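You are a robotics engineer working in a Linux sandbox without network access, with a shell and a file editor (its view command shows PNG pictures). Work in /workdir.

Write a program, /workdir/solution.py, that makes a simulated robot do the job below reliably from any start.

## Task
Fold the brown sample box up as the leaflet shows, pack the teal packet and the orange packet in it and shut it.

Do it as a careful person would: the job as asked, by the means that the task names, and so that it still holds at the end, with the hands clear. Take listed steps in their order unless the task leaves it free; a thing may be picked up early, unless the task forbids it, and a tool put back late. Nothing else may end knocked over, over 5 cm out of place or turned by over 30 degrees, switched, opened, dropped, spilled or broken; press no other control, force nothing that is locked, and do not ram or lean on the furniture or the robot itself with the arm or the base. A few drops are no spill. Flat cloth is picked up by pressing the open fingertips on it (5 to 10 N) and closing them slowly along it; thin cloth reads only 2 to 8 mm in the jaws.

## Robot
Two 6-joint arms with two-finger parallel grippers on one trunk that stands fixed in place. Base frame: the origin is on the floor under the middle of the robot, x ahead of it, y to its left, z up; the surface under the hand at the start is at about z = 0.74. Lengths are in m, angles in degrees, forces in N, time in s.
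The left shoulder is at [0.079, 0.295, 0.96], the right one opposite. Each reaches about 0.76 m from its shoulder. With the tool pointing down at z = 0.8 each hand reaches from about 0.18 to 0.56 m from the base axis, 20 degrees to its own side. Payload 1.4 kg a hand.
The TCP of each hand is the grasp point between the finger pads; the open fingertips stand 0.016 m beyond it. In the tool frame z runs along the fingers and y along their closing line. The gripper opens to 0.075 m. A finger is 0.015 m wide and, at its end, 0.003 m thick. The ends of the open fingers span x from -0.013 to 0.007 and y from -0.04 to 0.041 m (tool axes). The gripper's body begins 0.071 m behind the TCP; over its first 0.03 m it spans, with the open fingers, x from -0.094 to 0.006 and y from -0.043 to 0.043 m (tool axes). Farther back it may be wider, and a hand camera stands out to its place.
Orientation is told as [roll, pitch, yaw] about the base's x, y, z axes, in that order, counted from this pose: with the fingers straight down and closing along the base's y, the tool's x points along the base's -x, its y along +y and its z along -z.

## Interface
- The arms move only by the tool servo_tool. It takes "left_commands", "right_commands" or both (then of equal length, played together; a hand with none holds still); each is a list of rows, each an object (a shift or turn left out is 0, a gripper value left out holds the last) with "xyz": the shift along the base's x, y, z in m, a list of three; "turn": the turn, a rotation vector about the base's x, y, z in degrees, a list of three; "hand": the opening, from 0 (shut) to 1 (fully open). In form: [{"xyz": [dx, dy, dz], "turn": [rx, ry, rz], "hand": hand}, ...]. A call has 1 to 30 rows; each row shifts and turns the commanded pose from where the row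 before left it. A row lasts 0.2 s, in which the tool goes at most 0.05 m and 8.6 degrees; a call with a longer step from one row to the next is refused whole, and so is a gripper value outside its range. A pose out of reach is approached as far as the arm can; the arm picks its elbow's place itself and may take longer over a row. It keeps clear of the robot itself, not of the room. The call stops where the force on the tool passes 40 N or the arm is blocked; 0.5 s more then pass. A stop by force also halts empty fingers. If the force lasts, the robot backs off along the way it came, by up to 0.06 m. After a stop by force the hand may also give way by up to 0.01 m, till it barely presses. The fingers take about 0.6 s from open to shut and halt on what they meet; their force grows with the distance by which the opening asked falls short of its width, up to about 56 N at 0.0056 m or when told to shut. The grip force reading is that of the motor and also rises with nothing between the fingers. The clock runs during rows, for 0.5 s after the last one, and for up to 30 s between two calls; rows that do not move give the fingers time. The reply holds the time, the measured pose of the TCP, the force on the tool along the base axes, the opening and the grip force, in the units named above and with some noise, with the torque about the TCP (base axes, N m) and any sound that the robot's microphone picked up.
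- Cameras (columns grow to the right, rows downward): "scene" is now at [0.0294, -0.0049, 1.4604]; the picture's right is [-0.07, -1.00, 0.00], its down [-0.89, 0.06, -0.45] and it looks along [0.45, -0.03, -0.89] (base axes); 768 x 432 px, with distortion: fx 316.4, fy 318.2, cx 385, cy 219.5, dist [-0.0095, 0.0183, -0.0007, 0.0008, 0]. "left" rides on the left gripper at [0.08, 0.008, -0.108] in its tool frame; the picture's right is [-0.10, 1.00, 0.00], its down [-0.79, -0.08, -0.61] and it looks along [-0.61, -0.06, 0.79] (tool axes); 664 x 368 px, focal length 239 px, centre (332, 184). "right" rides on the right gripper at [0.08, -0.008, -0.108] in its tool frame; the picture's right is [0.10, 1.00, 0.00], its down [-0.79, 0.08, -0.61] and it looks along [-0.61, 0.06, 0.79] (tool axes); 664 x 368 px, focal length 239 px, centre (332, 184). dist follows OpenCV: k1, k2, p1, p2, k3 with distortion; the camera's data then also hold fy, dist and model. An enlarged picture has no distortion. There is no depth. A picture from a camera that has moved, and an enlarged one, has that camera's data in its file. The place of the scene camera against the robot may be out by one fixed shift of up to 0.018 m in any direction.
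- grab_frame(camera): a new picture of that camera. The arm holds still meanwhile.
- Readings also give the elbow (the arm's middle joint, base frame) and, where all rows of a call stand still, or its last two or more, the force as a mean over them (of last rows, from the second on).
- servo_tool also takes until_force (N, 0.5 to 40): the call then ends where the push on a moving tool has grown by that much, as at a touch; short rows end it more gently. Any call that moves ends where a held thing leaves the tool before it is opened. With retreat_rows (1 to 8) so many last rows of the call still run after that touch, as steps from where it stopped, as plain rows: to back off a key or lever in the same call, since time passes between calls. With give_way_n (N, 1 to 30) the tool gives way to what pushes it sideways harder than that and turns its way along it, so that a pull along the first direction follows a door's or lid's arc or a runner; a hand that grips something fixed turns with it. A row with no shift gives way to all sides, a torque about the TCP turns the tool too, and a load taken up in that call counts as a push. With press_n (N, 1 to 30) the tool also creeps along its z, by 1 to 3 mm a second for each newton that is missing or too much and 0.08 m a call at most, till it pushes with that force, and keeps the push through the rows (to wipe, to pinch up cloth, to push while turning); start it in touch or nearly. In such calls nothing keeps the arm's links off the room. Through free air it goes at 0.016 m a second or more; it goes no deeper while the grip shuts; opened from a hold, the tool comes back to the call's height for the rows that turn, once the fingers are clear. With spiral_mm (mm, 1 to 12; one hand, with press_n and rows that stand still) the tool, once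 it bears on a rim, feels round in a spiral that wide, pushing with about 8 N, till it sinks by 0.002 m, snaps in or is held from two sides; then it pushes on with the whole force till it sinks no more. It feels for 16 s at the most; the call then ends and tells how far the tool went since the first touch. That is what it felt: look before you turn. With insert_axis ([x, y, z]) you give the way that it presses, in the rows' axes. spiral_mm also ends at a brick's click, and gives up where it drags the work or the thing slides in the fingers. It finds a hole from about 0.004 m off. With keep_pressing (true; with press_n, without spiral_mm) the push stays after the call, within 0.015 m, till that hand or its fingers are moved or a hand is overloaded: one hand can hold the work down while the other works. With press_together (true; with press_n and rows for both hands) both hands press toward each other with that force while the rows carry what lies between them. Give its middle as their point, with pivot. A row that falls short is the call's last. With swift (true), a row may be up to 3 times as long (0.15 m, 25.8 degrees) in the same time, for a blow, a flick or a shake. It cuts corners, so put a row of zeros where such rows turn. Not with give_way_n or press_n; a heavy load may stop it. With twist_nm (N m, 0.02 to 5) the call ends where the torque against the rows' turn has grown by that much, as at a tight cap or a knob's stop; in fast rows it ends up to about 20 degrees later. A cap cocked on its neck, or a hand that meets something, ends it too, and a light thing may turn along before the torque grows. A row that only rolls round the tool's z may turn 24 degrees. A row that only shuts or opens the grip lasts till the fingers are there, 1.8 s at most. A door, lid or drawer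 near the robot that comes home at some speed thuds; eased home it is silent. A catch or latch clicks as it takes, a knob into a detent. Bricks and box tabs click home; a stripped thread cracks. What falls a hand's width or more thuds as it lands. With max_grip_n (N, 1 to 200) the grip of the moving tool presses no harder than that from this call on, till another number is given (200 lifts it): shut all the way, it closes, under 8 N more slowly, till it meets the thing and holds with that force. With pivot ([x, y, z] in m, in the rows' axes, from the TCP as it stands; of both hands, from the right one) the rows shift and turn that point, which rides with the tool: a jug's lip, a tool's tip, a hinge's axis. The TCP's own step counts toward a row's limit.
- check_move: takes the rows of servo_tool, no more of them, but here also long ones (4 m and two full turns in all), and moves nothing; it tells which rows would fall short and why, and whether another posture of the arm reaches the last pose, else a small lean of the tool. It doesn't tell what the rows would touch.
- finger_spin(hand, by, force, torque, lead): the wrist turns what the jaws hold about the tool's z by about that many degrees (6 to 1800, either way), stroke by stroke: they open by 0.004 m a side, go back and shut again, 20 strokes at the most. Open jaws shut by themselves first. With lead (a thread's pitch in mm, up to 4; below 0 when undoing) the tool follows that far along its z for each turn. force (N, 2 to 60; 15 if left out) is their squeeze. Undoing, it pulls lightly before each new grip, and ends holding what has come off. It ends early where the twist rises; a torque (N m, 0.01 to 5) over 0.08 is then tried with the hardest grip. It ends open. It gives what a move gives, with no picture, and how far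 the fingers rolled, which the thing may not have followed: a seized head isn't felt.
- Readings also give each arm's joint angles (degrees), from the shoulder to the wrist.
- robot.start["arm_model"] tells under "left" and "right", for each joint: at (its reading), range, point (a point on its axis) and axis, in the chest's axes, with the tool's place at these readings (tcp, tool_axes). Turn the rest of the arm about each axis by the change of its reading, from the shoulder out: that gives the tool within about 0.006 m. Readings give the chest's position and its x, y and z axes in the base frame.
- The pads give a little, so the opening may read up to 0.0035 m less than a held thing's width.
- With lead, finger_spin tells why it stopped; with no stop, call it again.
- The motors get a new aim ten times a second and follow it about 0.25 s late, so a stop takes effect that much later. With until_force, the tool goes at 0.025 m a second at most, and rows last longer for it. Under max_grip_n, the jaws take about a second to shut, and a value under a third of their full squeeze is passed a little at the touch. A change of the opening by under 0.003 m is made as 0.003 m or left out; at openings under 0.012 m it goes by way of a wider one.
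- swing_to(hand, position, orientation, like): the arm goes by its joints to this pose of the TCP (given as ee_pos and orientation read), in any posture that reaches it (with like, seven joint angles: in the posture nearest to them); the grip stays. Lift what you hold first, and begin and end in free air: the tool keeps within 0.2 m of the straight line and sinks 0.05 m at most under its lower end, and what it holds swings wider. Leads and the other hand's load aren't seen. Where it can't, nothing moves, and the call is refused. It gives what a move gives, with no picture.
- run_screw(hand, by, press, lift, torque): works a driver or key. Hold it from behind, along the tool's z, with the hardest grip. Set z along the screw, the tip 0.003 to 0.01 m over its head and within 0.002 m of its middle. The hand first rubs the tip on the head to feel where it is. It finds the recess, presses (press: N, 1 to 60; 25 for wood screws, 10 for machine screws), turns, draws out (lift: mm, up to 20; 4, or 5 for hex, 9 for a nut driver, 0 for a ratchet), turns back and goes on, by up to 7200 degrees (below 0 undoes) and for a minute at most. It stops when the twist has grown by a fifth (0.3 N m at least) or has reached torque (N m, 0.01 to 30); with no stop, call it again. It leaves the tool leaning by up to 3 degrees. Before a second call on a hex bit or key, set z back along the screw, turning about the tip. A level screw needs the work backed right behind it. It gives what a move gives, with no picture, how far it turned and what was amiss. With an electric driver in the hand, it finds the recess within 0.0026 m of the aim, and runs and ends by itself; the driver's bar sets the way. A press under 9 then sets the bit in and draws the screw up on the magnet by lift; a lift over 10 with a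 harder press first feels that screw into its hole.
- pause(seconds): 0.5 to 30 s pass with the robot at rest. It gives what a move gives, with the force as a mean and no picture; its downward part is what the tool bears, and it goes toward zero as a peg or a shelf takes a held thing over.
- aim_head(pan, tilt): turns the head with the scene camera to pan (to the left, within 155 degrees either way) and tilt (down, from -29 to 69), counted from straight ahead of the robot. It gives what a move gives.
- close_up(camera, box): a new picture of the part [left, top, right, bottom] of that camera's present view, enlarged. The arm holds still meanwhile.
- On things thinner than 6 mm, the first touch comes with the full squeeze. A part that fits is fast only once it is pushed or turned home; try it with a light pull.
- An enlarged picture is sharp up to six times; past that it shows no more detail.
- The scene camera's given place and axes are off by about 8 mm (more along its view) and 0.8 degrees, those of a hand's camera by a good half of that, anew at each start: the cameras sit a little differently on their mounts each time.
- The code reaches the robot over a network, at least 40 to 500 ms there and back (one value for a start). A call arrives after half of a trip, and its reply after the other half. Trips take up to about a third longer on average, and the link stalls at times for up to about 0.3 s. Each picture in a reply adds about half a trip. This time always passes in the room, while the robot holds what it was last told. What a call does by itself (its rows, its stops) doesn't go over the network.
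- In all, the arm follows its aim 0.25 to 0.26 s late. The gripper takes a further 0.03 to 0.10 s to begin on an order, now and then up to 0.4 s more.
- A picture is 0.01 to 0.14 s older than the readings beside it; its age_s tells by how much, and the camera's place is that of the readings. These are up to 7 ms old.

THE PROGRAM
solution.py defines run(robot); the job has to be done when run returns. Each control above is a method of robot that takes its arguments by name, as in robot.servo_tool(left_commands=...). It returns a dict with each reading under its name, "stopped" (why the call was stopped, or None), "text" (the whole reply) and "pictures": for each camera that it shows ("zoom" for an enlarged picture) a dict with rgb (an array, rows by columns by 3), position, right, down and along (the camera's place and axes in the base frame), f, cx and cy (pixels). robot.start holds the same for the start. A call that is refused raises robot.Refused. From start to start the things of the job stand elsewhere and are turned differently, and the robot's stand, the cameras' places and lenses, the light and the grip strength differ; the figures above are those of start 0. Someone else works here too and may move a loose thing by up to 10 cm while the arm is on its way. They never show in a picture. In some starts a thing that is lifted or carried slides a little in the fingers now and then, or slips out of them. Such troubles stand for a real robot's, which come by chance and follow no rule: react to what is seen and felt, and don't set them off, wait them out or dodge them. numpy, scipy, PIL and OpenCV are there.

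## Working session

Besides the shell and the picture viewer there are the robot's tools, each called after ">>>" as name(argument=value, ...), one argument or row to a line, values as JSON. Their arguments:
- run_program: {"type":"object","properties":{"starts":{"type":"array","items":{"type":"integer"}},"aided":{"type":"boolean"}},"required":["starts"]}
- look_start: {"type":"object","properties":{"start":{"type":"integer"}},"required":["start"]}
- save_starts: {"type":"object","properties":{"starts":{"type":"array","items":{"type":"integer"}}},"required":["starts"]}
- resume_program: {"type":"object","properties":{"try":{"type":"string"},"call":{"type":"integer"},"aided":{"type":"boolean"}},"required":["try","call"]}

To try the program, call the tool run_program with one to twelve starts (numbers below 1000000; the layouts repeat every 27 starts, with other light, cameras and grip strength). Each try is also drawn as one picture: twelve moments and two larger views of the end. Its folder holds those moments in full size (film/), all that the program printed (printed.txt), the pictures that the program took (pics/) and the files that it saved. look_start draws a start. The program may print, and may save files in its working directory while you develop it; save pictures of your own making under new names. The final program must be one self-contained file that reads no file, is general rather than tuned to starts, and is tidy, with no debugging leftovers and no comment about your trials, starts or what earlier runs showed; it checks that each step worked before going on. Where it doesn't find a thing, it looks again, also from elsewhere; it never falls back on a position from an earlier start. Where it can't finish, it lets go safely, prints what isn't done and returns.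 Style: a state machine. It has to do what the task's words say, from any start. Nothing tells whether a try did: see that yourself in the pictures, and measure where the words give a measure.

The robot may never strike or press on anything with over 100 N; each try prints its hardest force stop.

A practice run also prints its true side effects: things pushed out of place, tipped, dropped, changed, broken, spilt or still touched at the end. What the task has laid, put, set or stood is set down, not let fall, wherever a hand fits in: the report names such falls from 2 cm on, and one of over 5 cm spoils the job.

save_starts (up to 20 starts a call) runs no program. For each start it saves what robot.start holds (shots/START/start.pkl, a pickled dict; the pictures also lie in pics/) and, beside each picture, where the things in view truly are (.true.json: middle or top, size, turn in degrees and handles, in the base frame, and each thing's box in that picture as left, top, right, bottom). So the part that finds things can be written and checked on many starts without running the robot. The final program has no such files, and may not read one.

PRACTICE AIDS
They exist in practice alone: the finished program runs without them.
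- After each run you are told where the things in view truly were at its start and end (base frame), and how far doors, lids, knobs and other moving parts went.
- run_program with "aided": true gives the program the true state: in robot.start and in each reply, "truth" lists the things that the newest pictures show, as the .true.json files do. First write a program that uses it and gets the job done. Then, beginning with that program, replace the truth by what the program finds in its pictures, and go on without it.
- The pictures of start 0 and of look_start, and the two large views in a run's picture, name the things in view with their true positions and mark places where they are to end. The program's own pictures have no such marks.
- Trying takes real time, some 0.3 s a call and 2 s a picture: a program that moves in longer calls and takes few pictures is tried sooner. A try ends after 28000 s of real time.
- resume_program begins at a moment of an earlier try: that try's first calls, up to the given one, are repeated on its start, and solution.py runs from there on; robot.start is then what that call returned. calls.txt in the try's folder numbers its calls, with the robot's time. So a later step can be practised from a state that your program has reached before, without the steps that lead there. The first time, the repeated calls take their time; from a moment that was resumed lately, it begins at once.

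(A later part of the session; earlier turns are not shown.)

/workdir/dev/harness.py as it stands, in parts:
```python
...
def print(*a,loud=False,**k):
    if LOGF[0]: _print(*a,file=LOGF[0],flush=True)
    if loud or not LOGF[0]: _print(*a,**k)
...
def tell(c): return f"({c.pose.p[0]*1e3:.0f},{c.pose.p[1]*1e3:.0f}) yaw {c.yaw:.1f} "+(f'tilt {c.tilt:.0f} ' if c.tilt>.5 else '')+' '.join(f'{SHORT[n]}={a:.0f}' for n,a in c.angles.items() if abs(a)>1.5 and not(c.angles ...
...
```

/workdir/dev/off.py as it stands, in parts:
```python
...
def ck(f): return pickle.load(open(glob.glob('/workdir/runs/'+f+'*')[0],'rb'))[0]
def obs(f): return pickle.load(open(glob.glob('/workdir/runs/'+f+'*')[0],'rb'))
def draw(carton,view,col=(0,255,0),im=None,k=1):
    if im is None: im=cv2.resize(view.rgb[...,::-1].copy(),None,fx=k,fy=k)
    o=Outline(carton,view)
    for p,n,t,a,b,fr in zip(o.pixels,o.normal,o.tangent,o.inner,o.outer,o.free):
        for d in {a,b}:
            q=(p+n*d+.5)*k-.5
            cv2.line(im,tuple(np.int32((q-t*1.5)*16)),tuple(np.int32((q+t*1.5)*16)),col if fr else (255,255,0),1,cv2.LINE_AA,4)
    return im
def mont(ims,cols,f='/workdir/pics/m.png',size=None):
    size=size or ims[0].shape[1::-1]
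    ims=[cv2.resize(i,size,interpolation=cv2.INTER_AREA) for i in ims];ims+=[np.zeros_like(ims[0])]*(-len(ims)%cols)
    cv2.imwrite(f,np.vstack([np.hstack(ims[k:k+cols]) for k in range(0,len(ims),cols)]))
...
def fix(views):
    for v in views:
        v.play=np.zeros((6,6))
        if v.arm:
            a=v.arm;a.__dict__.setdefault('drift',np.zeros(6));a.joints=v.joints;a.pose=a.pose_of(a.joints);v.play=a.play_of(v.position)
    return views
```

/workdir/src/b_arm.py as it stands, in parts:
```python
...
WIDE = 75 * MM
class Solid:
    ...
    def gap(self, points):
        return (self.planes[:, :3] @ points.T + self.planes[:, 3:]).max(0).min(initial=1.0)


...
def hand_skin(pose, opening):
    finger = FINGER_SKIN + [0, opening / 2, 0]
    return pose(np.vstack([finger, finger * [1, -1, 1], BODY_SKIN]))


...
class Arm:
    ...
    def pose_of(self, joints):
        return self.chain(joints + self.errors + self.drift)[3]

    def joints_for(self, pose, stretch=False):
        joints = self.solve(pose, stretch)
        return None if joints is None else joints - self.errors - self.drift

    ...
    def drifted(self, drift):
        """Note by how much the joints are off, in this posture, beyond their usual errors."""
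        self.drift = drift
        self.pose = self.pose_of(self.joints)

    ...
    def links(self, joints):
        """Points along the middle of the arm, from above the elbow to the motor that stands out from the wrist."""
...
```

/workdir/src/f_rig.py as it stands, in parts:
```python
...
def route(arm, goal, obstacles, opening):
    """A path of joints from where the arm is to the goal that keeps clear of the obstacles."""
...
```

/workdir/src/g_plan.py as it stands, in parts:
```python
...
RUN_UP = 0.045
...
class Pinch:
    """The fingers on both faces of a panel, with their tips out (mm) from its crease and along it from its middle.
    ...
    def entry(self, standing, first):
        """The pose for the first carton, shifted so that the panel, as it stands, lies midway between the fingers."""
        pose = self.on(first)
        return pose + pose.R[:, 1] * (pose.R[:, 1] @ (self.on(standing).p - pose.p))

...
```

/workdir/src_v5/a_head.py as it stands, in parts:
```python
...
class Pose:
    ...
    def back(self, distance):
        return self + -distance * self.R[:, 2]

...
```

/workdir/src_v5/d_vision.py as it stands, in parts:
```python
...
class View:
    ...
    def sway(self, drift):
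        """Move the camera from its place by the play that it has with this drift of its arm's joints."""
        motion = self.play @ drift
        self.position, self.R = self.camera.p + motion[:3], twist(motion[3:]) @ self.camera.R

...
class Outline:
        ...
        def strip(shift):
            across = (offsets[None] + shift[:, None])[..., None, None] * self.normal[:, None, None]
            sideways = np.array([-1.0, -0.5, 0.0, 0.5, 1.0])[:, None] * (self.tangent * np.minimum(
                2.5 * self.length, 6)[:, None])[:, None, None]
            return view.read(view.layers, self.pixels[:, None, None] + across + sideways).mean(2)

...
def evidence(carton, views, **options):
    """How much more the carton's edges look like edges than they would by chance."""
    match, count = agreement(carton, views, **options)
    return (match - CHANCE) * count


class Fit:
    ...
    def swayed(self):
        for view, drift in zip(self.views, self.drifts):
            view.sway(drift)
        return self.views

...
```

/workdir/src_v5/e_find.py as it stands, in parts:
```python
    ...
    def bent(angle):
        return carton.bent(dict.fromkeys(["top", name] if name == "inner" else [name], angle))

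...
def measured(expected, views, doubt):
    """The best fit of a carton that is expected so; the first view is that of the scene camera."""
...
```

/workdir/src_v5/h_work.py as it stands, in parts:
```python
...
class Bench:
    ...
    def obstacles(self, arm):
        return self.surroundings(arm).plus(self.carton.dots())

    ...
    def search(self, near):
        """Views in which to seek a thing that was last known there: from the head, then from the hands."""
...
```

```bash
cd /workdir && sed -n 95,284p src/d_vision.py
```

```text
        self.position, self.R = self.camera.p + motion[:3], twist(motion[3:]) @ self.camera.R

    def hide_behind(self, bodies):
        """Note what these convex bodies, each a set of points, cover."""
        seen = [self.project(body) for body in bodies]
        seen = [(pixels[depth > 0.01], depth[depth > 0.01].min()) for pixels, depth in seen if (depth > 0.01).sum() > 3]
        for pixels, depth in sorted(seen, key=lambda pair: -pair[1]):
            cv2.fillConvexPoly(self.screen, cv2.convexHull(np.int32(pixels)), float(depth))
        self.screen = cv2.erode(self.screen, np.ones((7, 7)))

    def project(self, points):
        local = (np.atleast_2d(points) - self.position) @ self.R
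        depth = np.maximum(local[:, 2], 1e-3)
        return self.middle + self.f * local[:, :2] / depth[:, None], local[:, 2]

    def rays(self, pixels):
        pixels = np.atleast_2d(pixels)
        return np.column_stack([(pixels - self.middle) / self.f, np.ones(len(pixels))]) @ self.R.T

    def onto(self, pixels, height):
        rays = self.rays(pixels)
        return self.position + rays * ((height - self.position[2]) / rays[:, 2])[:, None]

    def shows(self, pixels, rim=3):
        return ((pixels > rim) & (pixels < self.size - 1 - rim)).all(-1)

    def read(self, layer, pixels):
        flat = np.float32(np.clip(pixels, -9e3, 9e3)).reshape(len(pixels), -1, 2)
        values = cv2.remap(layer, flat[..., 0], flat[..., 1], cv2.INTER_LINEAR, borderMode=cv2.BORDER_REPLICATE)
        return values.reshape(pixels.shape[:-1] + layer.shape[2:])


def first_hits(frames, eye, rays, skip=None, rim=0.0):
    """How far along each ray (1 = its full length) it first meets a panel."""
    nearest = np.full(len(rays), np.inf)
    for index, name in enumerate(NAMES):
        frame = frames[name]
        start, way = (eye - frame.p) @ frame.R, rays @ frame.R
        reach = -start[2] / np.where(np.abs(way[:, 2]) < 1e-9, 1e-9, way[:, 2])
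        hit = (reach > 0) & PANELS[name].covers(start + way * reach[:, None], rim)
        if skip is not None:
            hit &= (skip != index).all(0)
        nearest = np.where(hit, np.minimum(nearest, reach), nearest)
    return nearest


class Outline:
    """The edges of a carton that a view should show, with how each should look."""

    def __init__(self, carton, view, wanted=None):
        frames = carton.frames
        R = np.array([frames[n].R for n in NAMES])[MARK_PANEL]
        shift = np.array([frames[n].p for n in NAMES])[MARK_PANEL]
        place = np.einsum("nij,nj->ni", R, MARK_PLACE) + shift
        bend = np.array([0.0] + [carton.angles[n] for n in HINGES])[MARK_PANEL]
        crease = MARK_HINGE >= 0
        pixels, depth = view.project(place)
        keep = view.shows(pixels) & (depth > 0.03) & (depth < view.read(view.screen, pixels))
        keep &= ~crease | (bend > 25)
        if wanted is not None:
            keep &= wanted
        ids = np.flatnonzero(keep)
        skip = np.array([MARK_PANEL[ids], np.where(crease[ids], MARK_PARENT[ids], -1)])
        lifted = place[ids] - view.position
        ids = ids[first_hits(frames, view.position, lifted, skip, 1.2 * MM) > 1 - 2.5 * MM / depth[ids]]

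        R, place, pixels, crease = R[ids], place[ids], pixels[ids], crease[ids]
        along, out = np.einsum("nij,nj->ni", R, MARK_ALONG[ids]), np.einsum("nij,nj->ni", R, MARK_OUT[ids])
        sight = view.position - place
        face = R[:, :, 2] * np.sign((R[:, :, 2] * sight).sum(1))[:, None]
        tangent = view.project(place + along * MM)[0] - pixels
        scale = view.f[0] * MM / depth[ids]
        self.length = np.linalg.norm(tangent, axis=1)
        tangent /= self.length[:, None] + 1e-9
        normal = tangent[:, ::-1] * [1, -1]

        def across(offset):
            return ((view.project(place + offset)[0] - pixels) * normal).sum(1)

        normal *= np.where(across(out * MM) < 0, -1, 1)[:, None]
        near, far = across(face * HALF), across(-face * HALF)
        beyond = view.rays(pixels + normal * (np.maximum(4 * scale, 3))[:, None])
        self.free = np.isinf(first_hits(frames, view.position, beyond, rim=MM))
        self.inner = np.where(crease & self.free, 1.5 * scale, near)
        self.outer = np.where(crease, self.inner, np.maximum(near, far))
        self.weight = np.where(crease & ~self.free, 0.4, 1.0) * np.minimum(self.length / scale * 1.5, 1)
        self.ids, self.place, self.pixels, self.depth = ids, place, pixels, depth[ids]
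        self.tangent, self.normal, self.scale = tangent, normal, scale

    def likeness(self, view, offsets):
        """How much (0 to 1) the picture looks like each edge, when shifted across itself by the offsets."""
        def strip(shift):
            across = (offsets[None] + shift[:, None])[..., None, None] * self.normal[:, None, None]
            sideways = np.array([-1.0, -0.5, 0.0, 0.5, 1.0])[:, None] * (self.tangent * np.minimum(
                2.5 * self.length, 6)[:, None])[:, None, None]
            return view.read(view.layers, self.pixels[:, None, None] + across + sideways).mean(2)

        def contrast(a, b):
            change = np.linalg.norm((a - b)[..., :3] * [1, 1.5, 1.5], axis=-1)
            return change ** 2 / (change ** 2 + 0.2 ** 2)

        inside, outside = strip(self.inner - 3), strip(self.outer + 3)
        edge = (contrast(strip(self.inner - 1), strip(self.inner + 1))
                + contrast(strip(self.outer - 1), strip(self.outer + 1))) / 2
        card = np.maximum(inside[..., 3], 0.15)
        return card * np.where(self.free[:, None], (0.15 + 0.85 * edge) * (1 - 0.85 * outside[..., 3]),
                               edge * (0.5 + 0.5 * outside[..., 3]))

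    def pull(self, view, reach):
        """For each edge the shift (pixels) to its likeliest place within about reach, and the trust in it."""
        count = int(np.ceil(2.5 * reach / 0.75))
        offsets = np.arange(-count, count + 1) * 0.75
        like = self.likeness(view, offsets)
        shown = view.shows(self.pixels[:, None] + offsets[None, :, None] * self.normal[:, None])
        odds = like ** 3 * shown * np.exp(-0.5 * (offsets / reach) ** 2)
        total = odds.sum(1) + 1e-9
        shift = odds @ offsets / total
        spread = odds @ offsets ** 2 / total - shift ** 2
        return shift, self.weight * total / (total + 0.1) * reach ** 2 / (reach ** 2 + spread)

    def slopes(self, view):
        """Pixels across each edge per metre that its point moves in the room."""
        local = (self.place - view.position) @ view.R
        g = self.normal * view.f / self.depth[:, None]
        return np.column_stack([g, -(g * local[:, :2]).sum(1) / self.depth]) @ view.R.T


def agreement(carton, views, names=NAMES, slack=1.5):
    """The mean likeness of the edges that should show, and their number."""
    wanted = np.isin(MARK_PANEL, [NAMES.index(n) for n in names])
    total = count = 0.0
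    for view in views:
        outline = Outline(carton, view, wanted)
        if len(outline.ids):
            like = outline.likeness(view, np.linspace(-slack, slack, 1 + 2 * int(np.ceil(slack)))).max(1)
            total += like @ outline.weight
            count += outline.weight.sum()
    return total / (count + 1e-6), count


def evidence(carton, views, **options):
    """How much more the carton's edges look like edges than they would by chance."""
    match, count = agreement(carton, views, **options)
    return (match - CHANCE) * count


class Fit:
    """A carton whose edges are fitted to views, coarsely first, with the drift of each view's arm.

    doubt gives the standard error of the first guess: "shift" (m) and "turn" (degrees) along the
    room's axes, degrees under a crease's name, and "drift" as a share of the usual one.
    """

    def __init__(self, first, views, doubt, reaches=(8, 6, 4, 3, 2, 1.5, 1.5)):
        sigma = np.concatenate([np.broadcast_to(doubt.get("shift", 0.0), 3),
                                np.radians(np.broadcast_to(doubt.get("turn", 0.0), 3)),
                                np.radians([doubt.get(n, 0.0) for n in HINGES]),
                                np.tile(DRIFT * doubt.get("drift", 0.0), len(views))]) + 1e-7
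        own, state = 6 + len(HINGES), np.zeros(len(sigma))
        self.carton, self.views, self.drifts = first, views, np.zeros((len(views), 6))
        for reach in reaches:
            H, g = np.diag(sigma ** -2.0), -state / sigma ** 2
            for k, view in enumerate(self.swayed()):
                outline = Outline(self.carton, view)
                if len(outline.ids):
                    shift, trust = outline.pull(view, reach)
                    J, used = self.slopes(outline, view), np.r_[:own, own + 6 * k:own + 6 * k + 6]
                    weight = trust / (2.0 + 0.3 * reach ** 2)
                    H[np.ix_(used, used)] += J.T @ (J * weight[:, None])
                    g[used] += J.T @ (shift * weight)
            state = state + np.linalg.solve(H, g)
            self.carton = Carton(Pose(first.pose.p + state[:3], twist(state[3:6]) @ first.pose.R),
                                 {n: first.angles[n] + np.degrees(a) for n, a in zip(HINGES, state[6:])})
            self.drifts = state[own:].reshape(-1, 6)
        self.covariance = np.linalg.inv(H)
        self.match, self.count = agreement(self.carton, self.swayed())
        self.evidence = (self.match - CHANCE) * self.count

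    def swayed(self):
        for view, drift in zip(self.views, self.drifts):
            view.sway(drift)
        return self.views

    def slopes(self, outline, view):
        """Pixels across each edge for a change of the carton's pose, of each crease and of the camera's drift."""
        slope = outline.slopes(view)
        creases = [(np.cross(axis, outline.place - pivot) * slope).sum(1) for pivot, axis in map(self.carton.hinge, HINGES)]
        return np.hstack([slope, np.cross(outline.place - self.carton.pose.p, slope),
                          np.transpose(creases) * MOVED_BY[outline.ids],
                          -np.hstack([slope, np.cross(outline.place - view.position, slope)]) @ view.play])
```

```bash
cd /workdir && sed -n 1,75p src/e_find.py; grep -n "def " src/e_find.py
```

```text
# ---------------------------------------------------------------- finding things

CELL = 4 * MM
MAP_X, MAP_Y = np.arange(0.0, 1.1, CELL), np.arange(-0.6, 0.7, CELL)
MAP = np.dstack([*np.meshgrid(MAP_X, MAP_Y, indexing="ij"), np.full((len(MAP_X), len(MAP_Y)), TABLE)])
PACKET = np.array([48, 75, 18]) * MM
PACKET_CORNERS = np.array(list(itertools.product((-0.5, 0.5), repeat=3))) * PACKET
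PACKET_DOTS = np.array(list(itertools.product(*(steps(-h, h, 10 * MM) for h in PACKET / 2))))
COLOURS = ("teal", "orange")


def from_above(view, layer):
    """A layer of the view drawn on the map of the table's plane, and where the view shows that plane."""
    pixels = view.project(MAP.reshape(-1, 3))[0].reshape(*MAP.shape[:2], 2)
    return view.read(layer, pixels), view.shows(pixels) & (view.read(view.screen, pixels) > 5)


def brown_places(carton, view, turns, reach=2.0):
    """For each of these turns of the carton, how well and where within reach it covers the brown of the view best."""
    card, shown = from_above(view, view.card)
    margin, found = 90, []
    padded = cv2.copyMakeBorder(np.float32((card - 0.5) * shown), *[margin] * 4, cv2.BORDER_CONSTANT)
    near = np.linalg.norm((MAP - carton.pose.p)[..., :2], axis=2) < reach
    for angle in turns:
        turned = carton.moved(Pose.about(carton.pose.p, UP, angle))
        shape = np.zeros((2 * margin + 1,) * 2, np.float32)
        for name in NAMES:
            shadow = view.onto(view.project(turned.corners([name]))[0], TABLE) - carton.pose.p
            cv2.fillPoly(shape, [np.int32(np.round(shadow[:, 1::-1] / CELL + margin))], 1.0)
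        match = cv2.matchTemplate(padded, 2 * shape - cv2.dilate(shape, np.ones((11, 11))), cv2.TM_CCORR)
        cell = np.unravel_index(np.where(near, match, -np.inf).argmax(), match.shape)
        found.append((match[cell], turned.moved(Pose((MAP[cell] - carton.pose.p) * [1, 1, 0]))))
    return [place for _, place in sorted(found, key=lambda pair: -pair[0])]


def brown_guesses(carton, view):
    """Where in the whole view the carton may lie, one guess for each way round."""
    places = brown_places(carton, view, range(0, 360, 4))
    return [places[0], next(place for place in places if place.pose.apart(places[0].pose)[1] > 90)]


def scanned(carton, views, name, doubt):
    """The carton with this crease at the angle that the views bear out best.

    The narrow top of the front wall is taken to be bent as much as the inner wall.
    """
    names = set(NAMES) - set(carried_by("top") if name == "front" and "inner" in doubt else [])

    def bent(angle):
        return carton.bent(dict.fromkeys(["top", name] if name == "inner" else [name], angle))

    def rate(angle):
        shown = evidence(bent(angle), views, names=names, slack=2.5)
        return shown - min(0.7 * ((angle - carton.angles[name]) / doubt[name]) ** 2, 3.0)

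    return bent(max(range(-14, 132, 3), key=rate))


def measured(expected, views, doubt):
    """The best fit of a carton that is expected so; the first view is that of the scene camera."""
    doubt = {"shift": (0.015, 0.015, 0), "turn": (0, 0, 6), "drift": 1.0, **doubt}
    creases = [name for name in HINGES if doubt.get(name, 0) > 4]

    def fit_from(guess):
        fit = Fit(Fit(guess, views[:1], doubt, (14, 9, 6, 4)).carton, views, doubt, (10, 7, 4, 3))
        guess = Carton(fit.carton.pose, expected.angles)
        for name in creases:
            guess = scanned(guess, views, name, doubt)
        return Fit(guess, views, {**doubt, **dict.fromkeys(creases, 4)}, (7, 5, 3, 2, 1.5, 1.5))

    fits = [fit_from(expected)]
    guess = brown_places(fits[0].carton, views[0], range(-32, 33, 4), 0.14)[0]
    if np.dot(guess.pose.apart(fits[0].carton.pose), [100, 0.1]) > 1:
14:def from_above(view, layer):
20:def brown_places(carton, view, turns, reach=2.0):
38:def brown_guesses(carton, view):
44:def scanned(carton, views, name, doubt):
51:    def bent(angle):
54:    def rate(angle):
61:def measured(expected, views, doubt):
66:    def fit_from(guess):
80:def table_corner(view, carton):
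85:    def edge(strip, places, low, high):
96:def other_things(view, corner, known):
120:def packet_mask(view, colour, glare=0):
130:def boxed_at(view, colour, carton):
141:def rims_of(view, colour):
151:def find_packet(view, colour, floor=TABLE):
163:        def lying(x):
166:        def misfit(x):
```

```bash
cd /workdir && sed -n 75,79p src/e_find.py; cat > /tmp/v1.py <<'E'
import sys; sys.path.insert(0,'/workdir/dev')
from off import *
for f in ('094_start77/obs_0250','094_start77/obs_0255','094_start77/obs_0334'):
    views,e,(doubt,),st,t,fresh=obs(f);fix(views)
    fit=measured(e,views,doubt);c=fit.carton
    print(f,tell(e),doubt,'->',tell(c),fit.evidence,'|',tell(t))
    for v in views: v.sway(np.zeros(6))
    for k,v in enumerate(fit.swayed()):
        print(k,[round(evidence(c.bent({'back ear+':a}),[v],slack=2.5)-evidence(c,[v],slack=2.5),1) for a in range(0,100,6)])
    if f.endswith('250'): mont([draw(c,v) for v in fit.swayed()],2)
E
python3 /tmp/v1.py
```

```text
    if np.dot(guess.pose.apart(fits[0].carton.pose), [100, 0.1]) > 1:
        fits.append(fit_from(guess))
    return max(fits, key=lambda fit: fit.evidence)


094_start77/obs_0250 (410,-115) yaw -100.5 s+=89 be+=86 s-=84 {'back ear+': 8} -> (358,-191) yaw -45.8 s+=89 be+=11 s-=84 104.01323080360207 | (355,-198) yaw -47.7 s+=85 be+=42 s-=85
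0 [np.float64(-0.9), np.float64(-0.4), np.float64(0.2), np.float64(1.0), np.float64(3.1), np.float64(4.9), np.float64(6.4), np.float64(4.7), np.float64(1.6), np.float64(0.2), np.float64(-0.1), np.float64(-0.3), np.float64(-0.4), np.float64(-0.3), np.float64(-0.1), np.float64(-0.4), np.float64(-0.7)]
1 [0.0, 0.0, 0.0, 0.0, 0.0, 0.0, 0.0, 0.0, 0.0, 0.0, 0.0, 0.0, 0.0, 0.0, 0.0, 0.0, 0.0]
2 [np.float64(-0.4), np.float64(0.3), np.float64(0.3), np.float64(0.1), np.float64(0.9), np.float64(2.0), np.float64(2.1), np.float64(2.1), np.float64(0.9), np.float64(0.4), np.float64(-0.2), np.float64(-0.3), np.float64(-0.3), np.float64(-0.3), np.float64(-0.2), np.float64(-0.5), np.float64(-0.9)]
094_start77/obs_0255 (359,-190) yaw -46.0 s+=85 be+=16 s-=84 {'back ear-': 3} -> (360,-190) yaw -46.1 s+=85 be+=16 s-=84 be-=-2 103.212113065229 | (355,-198) yaw -47.7 s+=85 be+=42 s-=85
0 [np.float64(-1.4), np.float64(-0.6), np.float64(-0.3), np.float64(0.1), np.float64(0.7), np.float64(2.6), np.float64(3.5), np.float64(3.1), np.float64(3.0), np.float64(1.4), np.float64(0.5), np.float64(-0.1), np.float64(-0.2), np.float64(-0.5), np.float64(-0.6), np.float64(-0.7), np.float64(-0.8)]
1 [np.float64(-1.4), np.float64(-0.8), np.float64(-0.3), np.float64(0.3), np.float64(1.3), np.float64(3.9), np.float64(4.4), np.float64(4.2), np.float64(2.8), np.float64(1.2), np.float64(0.0), np.float64(-0.7), np.float64(-1.1), np.float64(-1.4), np.float64(-1.3), np.float64(-1.3), np.float64(-2.0)]
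2 [np.float64(3.5), np.float64(1.1), np.float64(0.2), np.float64(-0.1), np.float64(-0.2), np.float64(2.2), np.float64(2.2), np.float64(2.1), np.float64(2.1), np.float64(2.0), np.float64(1.9), np.float64(2.0), np.float64(2.1), np.float64(2.1), np.float64(2.2), np.float64(2.1), np.float64(2.1)]
094_start77/obs_0334 (421,-52) yaw -119.9 s+=85 be+=16 s-=86 fe-=92 be-=86 {'back ear+': 3} -> (421,-52) yaw -119.9 s+=85 be+=16 s-=86 fe-=92 be-=86 108.18624306188893 | (421,-64) yaw -121.5 s+=84 be+=42 s-=86 fe-=92 be-=87
0 [np.float64(1.2), np.float64(-0.5), np.float64(0.2), np.float64(-0.3), np.float64(-1.0), np.float64(1.7), np.float64(2.8), np.float64(3.6), np.float64(2.2), np.float64(0.1), np.float64(-0.6), np.float64(-1.2), np.float64(-1.4), np.float64(-1.4), np.float64(-1.5), np.float64(-1.5), np.float64(-1.6)]
1 [0.0, 0.0, 0.0, 0.0, 0.0, 0.0, 0.0, 0.0, 0.0, 0.0, 0.0, 0.0, 0.0, 0.0, 0.0, 0.0, 0.0]
2 [np.float64(-3.2), np.float64(-1.2), np.float64(-1.0), np.float64(-0.4), np.float64(0.2), np.float64(2.2), np.float64(4.6), np.float64(3.0), np.float64(-0.7), np.float64(-1.9), np.float64(-2.5), np.float64(-3.0), np.float64(-3.3), np.float64(-3.3), np.float64(-3.2), np.float64(-3.0), np.float64(-3.3)]
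```

```bash
cd /workdir && sed -n '358,366p' runs/094_start77/calls.txt | cut -c1-300; cat > /tmp/v2.py <<'E'
import sys; sys.path.insert(0,'/workdir/dev')
from off import *
for f in ('094_start77/ck_0358','094_start77/ck_0361','094_start77/ck_0364','094_start77/ck_0373'):
    j=ck(f);a=j.right
    print(f,a.joints.round(),a.wanted.round(),a.pose.p,'links',a.links(a.joints)[[0,2,3,8,10,12]].round(2).tolist(), 'skin minx',hand_skin(a.pose,a.width)[:,0].min())
j=ck('094_start77/ck_0358');a=j.right
p=Pinch(a,'front ear+',45,3,90,-1);c=j.carton
pose=p.entry(c,c.bent({'side+':89})).back(RUN_UP)
a.drifted(np.zeros(6))
q=a.joints_for(pose);print(q)
path=route(a,q,j.obstacles(a),WIDE)
for q in path[::8]:
    s=hand_skin(a.pose_of(q),.05);print(q.round(),a.pose_of(q).p,s[s[:,0].argmin()],round(j.obstacles(a).gap(a,q,.05),3))
E
python3 /tmp/v2.py; grep -l "robot's body" runs/0[789]*/log.txt; grep -h "force on the tool" runs/0[89]*/log.txt | grep TROUBLE | cut -c1-260
```

```text
358 718.8 s grab_frame
359 725.2 s servo_tool
360 731.9 s servo_tool
361 733.9 s servo_tool
362 734.7 s servo_tool
363 735.7 s servo_tool
364 736.4 s servo_tool
365 737.2 s servo_tool
366 743.7 s servo_tool
094_start77/ck_0358 [-24.  42. 122.  39.  55.  40.] [-20.  24. 127.  34.  57.  57.] [ 0.335 -0.249  0.808] links [[0.17, -0.35, 1.08], [0.24, -0.38, 1.15], [0.29, -0.4, 1.14], [0.35, -0.42, 0.93], [0.33, -0.41, 0.86], [0.39, -0.44, 0.84]] skin minx 0.2562197572673094
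094_start77/ck_0361 [ 49.  19. 142.  15.  -2. -82.] [ 49.  19. 142.  15.  -2. -82.] [ 0.263 -0.133  0.759] links [[0.1, -0.25, 1.11], [0.13, -0.22, 1.21], [0.16, -0.18, 1.2], [0.21, -0.12, 1.0], [0.22, -0.11, 0.92], [0.27, -0.05, 0.93]] skin minx 0.15275019151730593
094_start77/ck_0364 [ 49.  19. 143.  11.  -2. -81.] [ 49.  19. 143.  11.  -2. -81.] [ 0.265 -0.132  0.757] links [[0.1, -0.25, 1.11], [0.13, -0.22, 1.21], [0.16, -0.18, 1.2], [0.21, -0.12, 0.99], [0.22, -0.11, 0.92], [0.26, -0.06, 0.93]] skin minx 0.15593148296021464
094_start77/ck_0373 [ -7.  30. 103.  51.  44.  21.] [ -6.  29. 102.  51.  44.  21.] [ 0.395 -0.204  0.883] links [[0.15, -0.31, 1.1], [0.21, -0.31, 1.19], [0.26, -0.32, 1.21], [0.43, -0.34, 1.06], [0.43, -0.34, 0.99], [0.5, -0.34, 0.99]] skin minx 0.28882424698202425
[ 49.414  15.695 124.194  41.252   0.426 -95.715]
[-19.  24. 127.  34.  57.  56.] [ 0.361 -0.229  0.882] [ 0.275 -0.274  1.017] 0.097
[-14.  23. 127.  34.  52.  44.] [ 0.344 -0.208  0.87 ] [ 0.249 -0.258  0.996] 0.084
[ -8.  22. 127.  35.  48.  32.] [ 0.327 -0.192  0.857] [ 0.227 -0.252  0.974] 0.062
[ -3.  22. 126.  36.  44.  20.] [ 0.312 -0.181  0.844] [ 0.211 -0.229  0.923] 0.046
[  2.  21. 126.  36.  39.   8.] [ 0.298 -0.174  0.833] [ 0.202 -0.242  0.902] 0.037
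[  8.  21. 126.  37.  35.  -4.] [ 0.288 -0.169  0.823] [ 0.196 -0.218  0.911] 0.031
[ 13.  20. 126.  37.  30. -15.] [ 0.282 -0.166  0.816] [ 0.194 -0.236  0.895] 0.029
[ 18.  19. 125.  38.  26. -27.] [ 0.278 -0.163  0.81 ] [ 0.204 -0.252  0.883] 0.037
[ 24.  19. 125.  38.  21. -39.] [ 0.278 -0.158  0.807] [ 0.224 -0.263  0.876] 0.026
[ 29.  18. 125.  39.  17. -51.] [ 0.279 -0.151  0.807] [ 0.23  -0.167  0.884] 0.017
[ 35.  17. 125.  40.  13. -63.] [ 0.282 -0.141  0.808] [ 0.22  -0.07   0.901] 0.011
[ 40.  17. 125.  40.   8. -75.] [ 0.284 -0.128  0.812] [ 0.196 -0.076  0.897] 0.008
[ 45.  16. 124.  41.   4. -87.] [ 0.284 -0.11   0.818] [ 0.179 -0.085  0.894] 0.014
runs/082_start81/log.txt
runs/094_start73/log.txt
runs/094_start77/log.txt
TROUBLE [848] lock_front: a move was cut short (stopped in row 14 (right hand): the force on the tool passed its limit at 47 N (the readings are from after the stop); the comma ['pin', 'follow', 'new', 'drive', 'play', 'after_stop']
TROUBLE [773] bend_flap: a move was cut short (stopped in row 1 (left hand): the force on the tool passed its limit at 40 N (the readings are from after the stop); the command ['bend_on_lid', 'prepare', 'grasp', 'take', 'take', 'settle', 'settle', 'play', 'aft
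TROUBLE [776] recover: a move was cut short (stopped in row 6 (left hand): the force on the tool passed its limit at 40 N (the readings are from after the stop); the command ['free_hands', 'park', 'travel', 'new', 'drive', 'play', 'after_stop']
TROUBLE [722] bend_flap: a move was cut short (stopped in row 1 (left hand): the force on the tool passed its limit at 40 N (the readings are from after the stop); the command ['bend_on_lid', 'prepare', 'grasp', 'take', 'take', 'settle', 'settle', 'play', 'aft
TROUBLE [725] recover: a move was cut short (stopped in row 3 (left hand): the force on the tool passed its limit at 40 N (the readings are from after the stop); the command ['free_hands', 'park', 'travel', 'new', 'drive', 'play', 'after_stop']
TROUBLE [571] lock_front: a move was cut short (stopped in row 4 (right hand): the force on the tool passed its limit at 43 N (the readings are from after the stop); the comman ['press_tabs', 'new', 'squeeze', 'grip', 'play', 'after_stop']
TROUBLE [364] recover: a move was cut short (stopped in row 2 (right hand): the force on the tool passed its limit at 40 N (the readings are from after the stop); the comman ['free_hands', 'park', 'travel', 'new', 'drive', 'play', 'after_stop']
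TROUBLE [699] lock_front: a move was cut short (stopped in row 1 (left hand): the force on the tool passed its limit at 40 N (the readings are from after the stop); the command ['new', 'insist', 'new', 'drive', 'play', 'after_stop']
```

```bash
cd /workdir && grep -A10 "settle right left 4.3mm" runs/094_start77/log.txt | cut -c1-170; sed -n '334,350p' runs/094_start77/calls.txt | cut -c1-100;  grep -h "hist" runs/094*/log.txt runs/089*/log.txt | python3 -c "
import sys,re
for l in sys.stdin:
    m=re.search(r'lag \[(.*?)\]',l); v=[abs(float(x)) for x in m[1].split()]
    if max(v)>2.8: print(l.strip())
" | head -40; grep -c "?? settle" runs/094*/log.txt runs/089*/log.txt | tr '\n' ' '; grep -h -B3 -A3 "robot's body" runs/094_start73/log.txt | cut -c1-200
```

```text
   ?? settle right left 4.3mm 0.9deg [ 0.   0.1 -1.   1.3  0.7  0.2] elbow 65.0
      hist 13.2 err [-1.1 -1.   1. ] lag [ 1.6  1.6 -1.5] way [ 1.  1. -1.]
      hist 13.1 err [-1.2 -0.6  0.7] lag [ 2.9  2.2 -2.1] way [ 1.  1. -1.]
      hist 11.9 err [-1.2 -0.5  0.5] lag [ 2.6  1.5 -1.6] way [ 1.  1. -1.]
      hist 11.6 err [-1.  -0.7  0.7] lag [ 3.1  2.2 -2.3] way [ 1.  1. -1.]
      hist 11.2 err [-1.  -0.6  0.6] lag [ 2.4  1.6 -1.7] way [ 1.  1. -1.]
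      hist 10.6 err [-0.9 -0.6  0.7] lag [ 3.   2.3 -2.3] way [ 1.  1. -1.]
      hist 9.8 err [-0.9 -0.5  0.6] lag [ 2.3  1.5 -1.7] way [ 1.  1. -1.]
      hist 10.3 err [-0.5 -1.4  1.3] lag [ 2.5  2.9 -3. ] way [ 1.  1. -1.]
TROUBLE [346] turn_ear: the right fingers did not close on the back ear+ ['prepare', 'grasp', 'take', 'take']
     l err [-0.1 -0.3 -2.6] [-0.4 -0.1 -0.1] w 0.075 F [-0.3, -1.0, 1.5]
334 688.1 s grab_frame
335 689.4 s servo_tool
336 690.1 s servo_tool
337 691.5 s servo_tool
338 692.3 s servo_tool
339 693.1 s servo_tool
340 693.8 s servo_tool
341 694.6 s servo_tool
342 695.4 s servo_tool
343 696.2 s servo_tool
344 697.0 s servo_tool
345 697.8 s servo_tool
346 699.0 s servo_tool
347 700.2 s servo_tool
348 701.4 s servo_tool
349 702.1 s servo_tool
350 702.9 s servo_tool
hist 4.9 err [-0.9  2.5 -4. ] lag [ 1.3 -2.2  3.3] way [ 1.  -1.  -0.5]
hist 13.1 err [-1.2 -0.6  0.7] lag [ 2.9  2.2 -2.1] way [ 1.  1. -1.]
hist 11.6 err [-1.  -0.7  0.7] lag [ 3.1  2.2 -2.3] way [ 1.  1. -1.]
hist 10.6 err [-0.9 -0.6  0.7] lag [ 3.   2.3 -2.3] way [ 1.  1. -1.]
hist 10.3 err [-0.5 -1.4  1.3] lag [ 2.5  2.9 -3. ] way [ 1.  1. -1.]
runs/094_start59/log.txt:0 runs/094_start60/log.txt:0 runs/094_start61/log.txt:0 runs/094_start63/log.txt:0 runs/094_start64/log.txt:2 runs/094_start65/log.txt:3 runs/094_start67/log.txt:1 runs/094_start73/log.txt:0 runs/094_start74/log.txt:0 runs/094_start76/log.txt:0 runs/094_start77/log.txt:1 runs/094_start80/log.txt:2 runs/089_start41/log.txt:0 runs/089_start43/log.txt:1 runs/089_start44/log.txt:3 runs/089_start45/log.txt:0 runs/089_start46/log.txt:3 runs/089_start48/log.txt:2 runs/089_start51/log.txt:1 runs/089_start52/log.txt:2 runs/089_start55/log.txt:0 runs/089_start56/log.txt:1 runs/089_start57/log.txt:2 runs/089_start58/log.txt:2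  [710] insist [ 1. -2. -1.] lead 0 (392,-144) yaw -138.6 be+=92 be-=92
 [714] squeezed 0.0095 0.0101 4.6 [90.5, 58.1, 119.9]
 [717] squeezed 0.0 0.0088 27.7 [90.6, 59.0, 120.4]
   !! 720 servo_tool ["right OOR: row 7 (row 7: the arm would meet the robot's body; short by 0.011 m and 3.0 degrees)"]
 [723] look m=0.51/263 moved 5,0 err 7.5 8.6 1.0 t=82/59 i=98/120 l[1,0,3] r[0,1,1]
 [726] bear 10 [-3.6, 2.7, 7.2] [ 48. -57.  50.] (395,-148) yaw -138.7 be+=92 be-=92
 [728] squeezed 0.013 0.0126 1.1 [90.4, 60.4, 113.7]
--
 [735] squeezed 0.013 0.0126 1.2 [90.2, 69.9, 105.0]
 [737] squeezed 0.0095 0.0095 3.4 [90.3, 71.1, 109.0]
 [739] squeezed 0.0 0.0088 25.3 [90.3, 71.2, 109.0]
   !! 740 servo_tool ["right OOR: row 3 (row 3: the arm would meet the robot's body; short by 0.004 m and 1.0 degrees)"]
   !! 741 servo_tool ["right OOR: row 1 (row 1: the arm would meet the robot's body; short by 0.005 m and 1.0 degrees)"]
 [741] bear 21 [-2.3, 0.8, 16.2] [ 46. -57.  48.] (395,-149) yaw -138.8 be+=92 be-=92
   !! 742 servo_tool ['heard: click, click']
 [743] squeezed 0.013 0.0129 0.0 [90.5, 81.0, 98.0]
 [744] bear 0 [-0.3, 0.7, -2.4] [ 44. -54.  50.] (395,-149) yaw -138.8 be+=92 be-=92
   !! 745 servo_tool ["right OOR: row 4 (row 4: the arm would meet the robot's body; short by 0.007 m and 0.0 degrees)"]
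   !! 746 servo_tool ["right OOR: row 1 (row 1: the arm would meet the robot's body; short by 0.004 m and 0.0 degrees)"]
   !! 747 servo_tool ["right OOR: row 1 (row 1: the arm would meet the robot's body; short by 0.005 m and 0.0 degrees)"]
   !! 748 servo_tool ["right OOR: row 1 (row 1: the arm would meet the robot's body; short by 0.005 m and 0.0 degrees)"]
 [753] look m=0.58/330 moved 1,0 err 7.4 8.5 0.7 l[-3,-1,-3] r[-1,,1,,0]
=== 753 t=1472 real=2210 raise_back (395,-149) yaw -138.8 be+=92 be-=92
 [753] carry to [ 0.42  -0.141] -150
```

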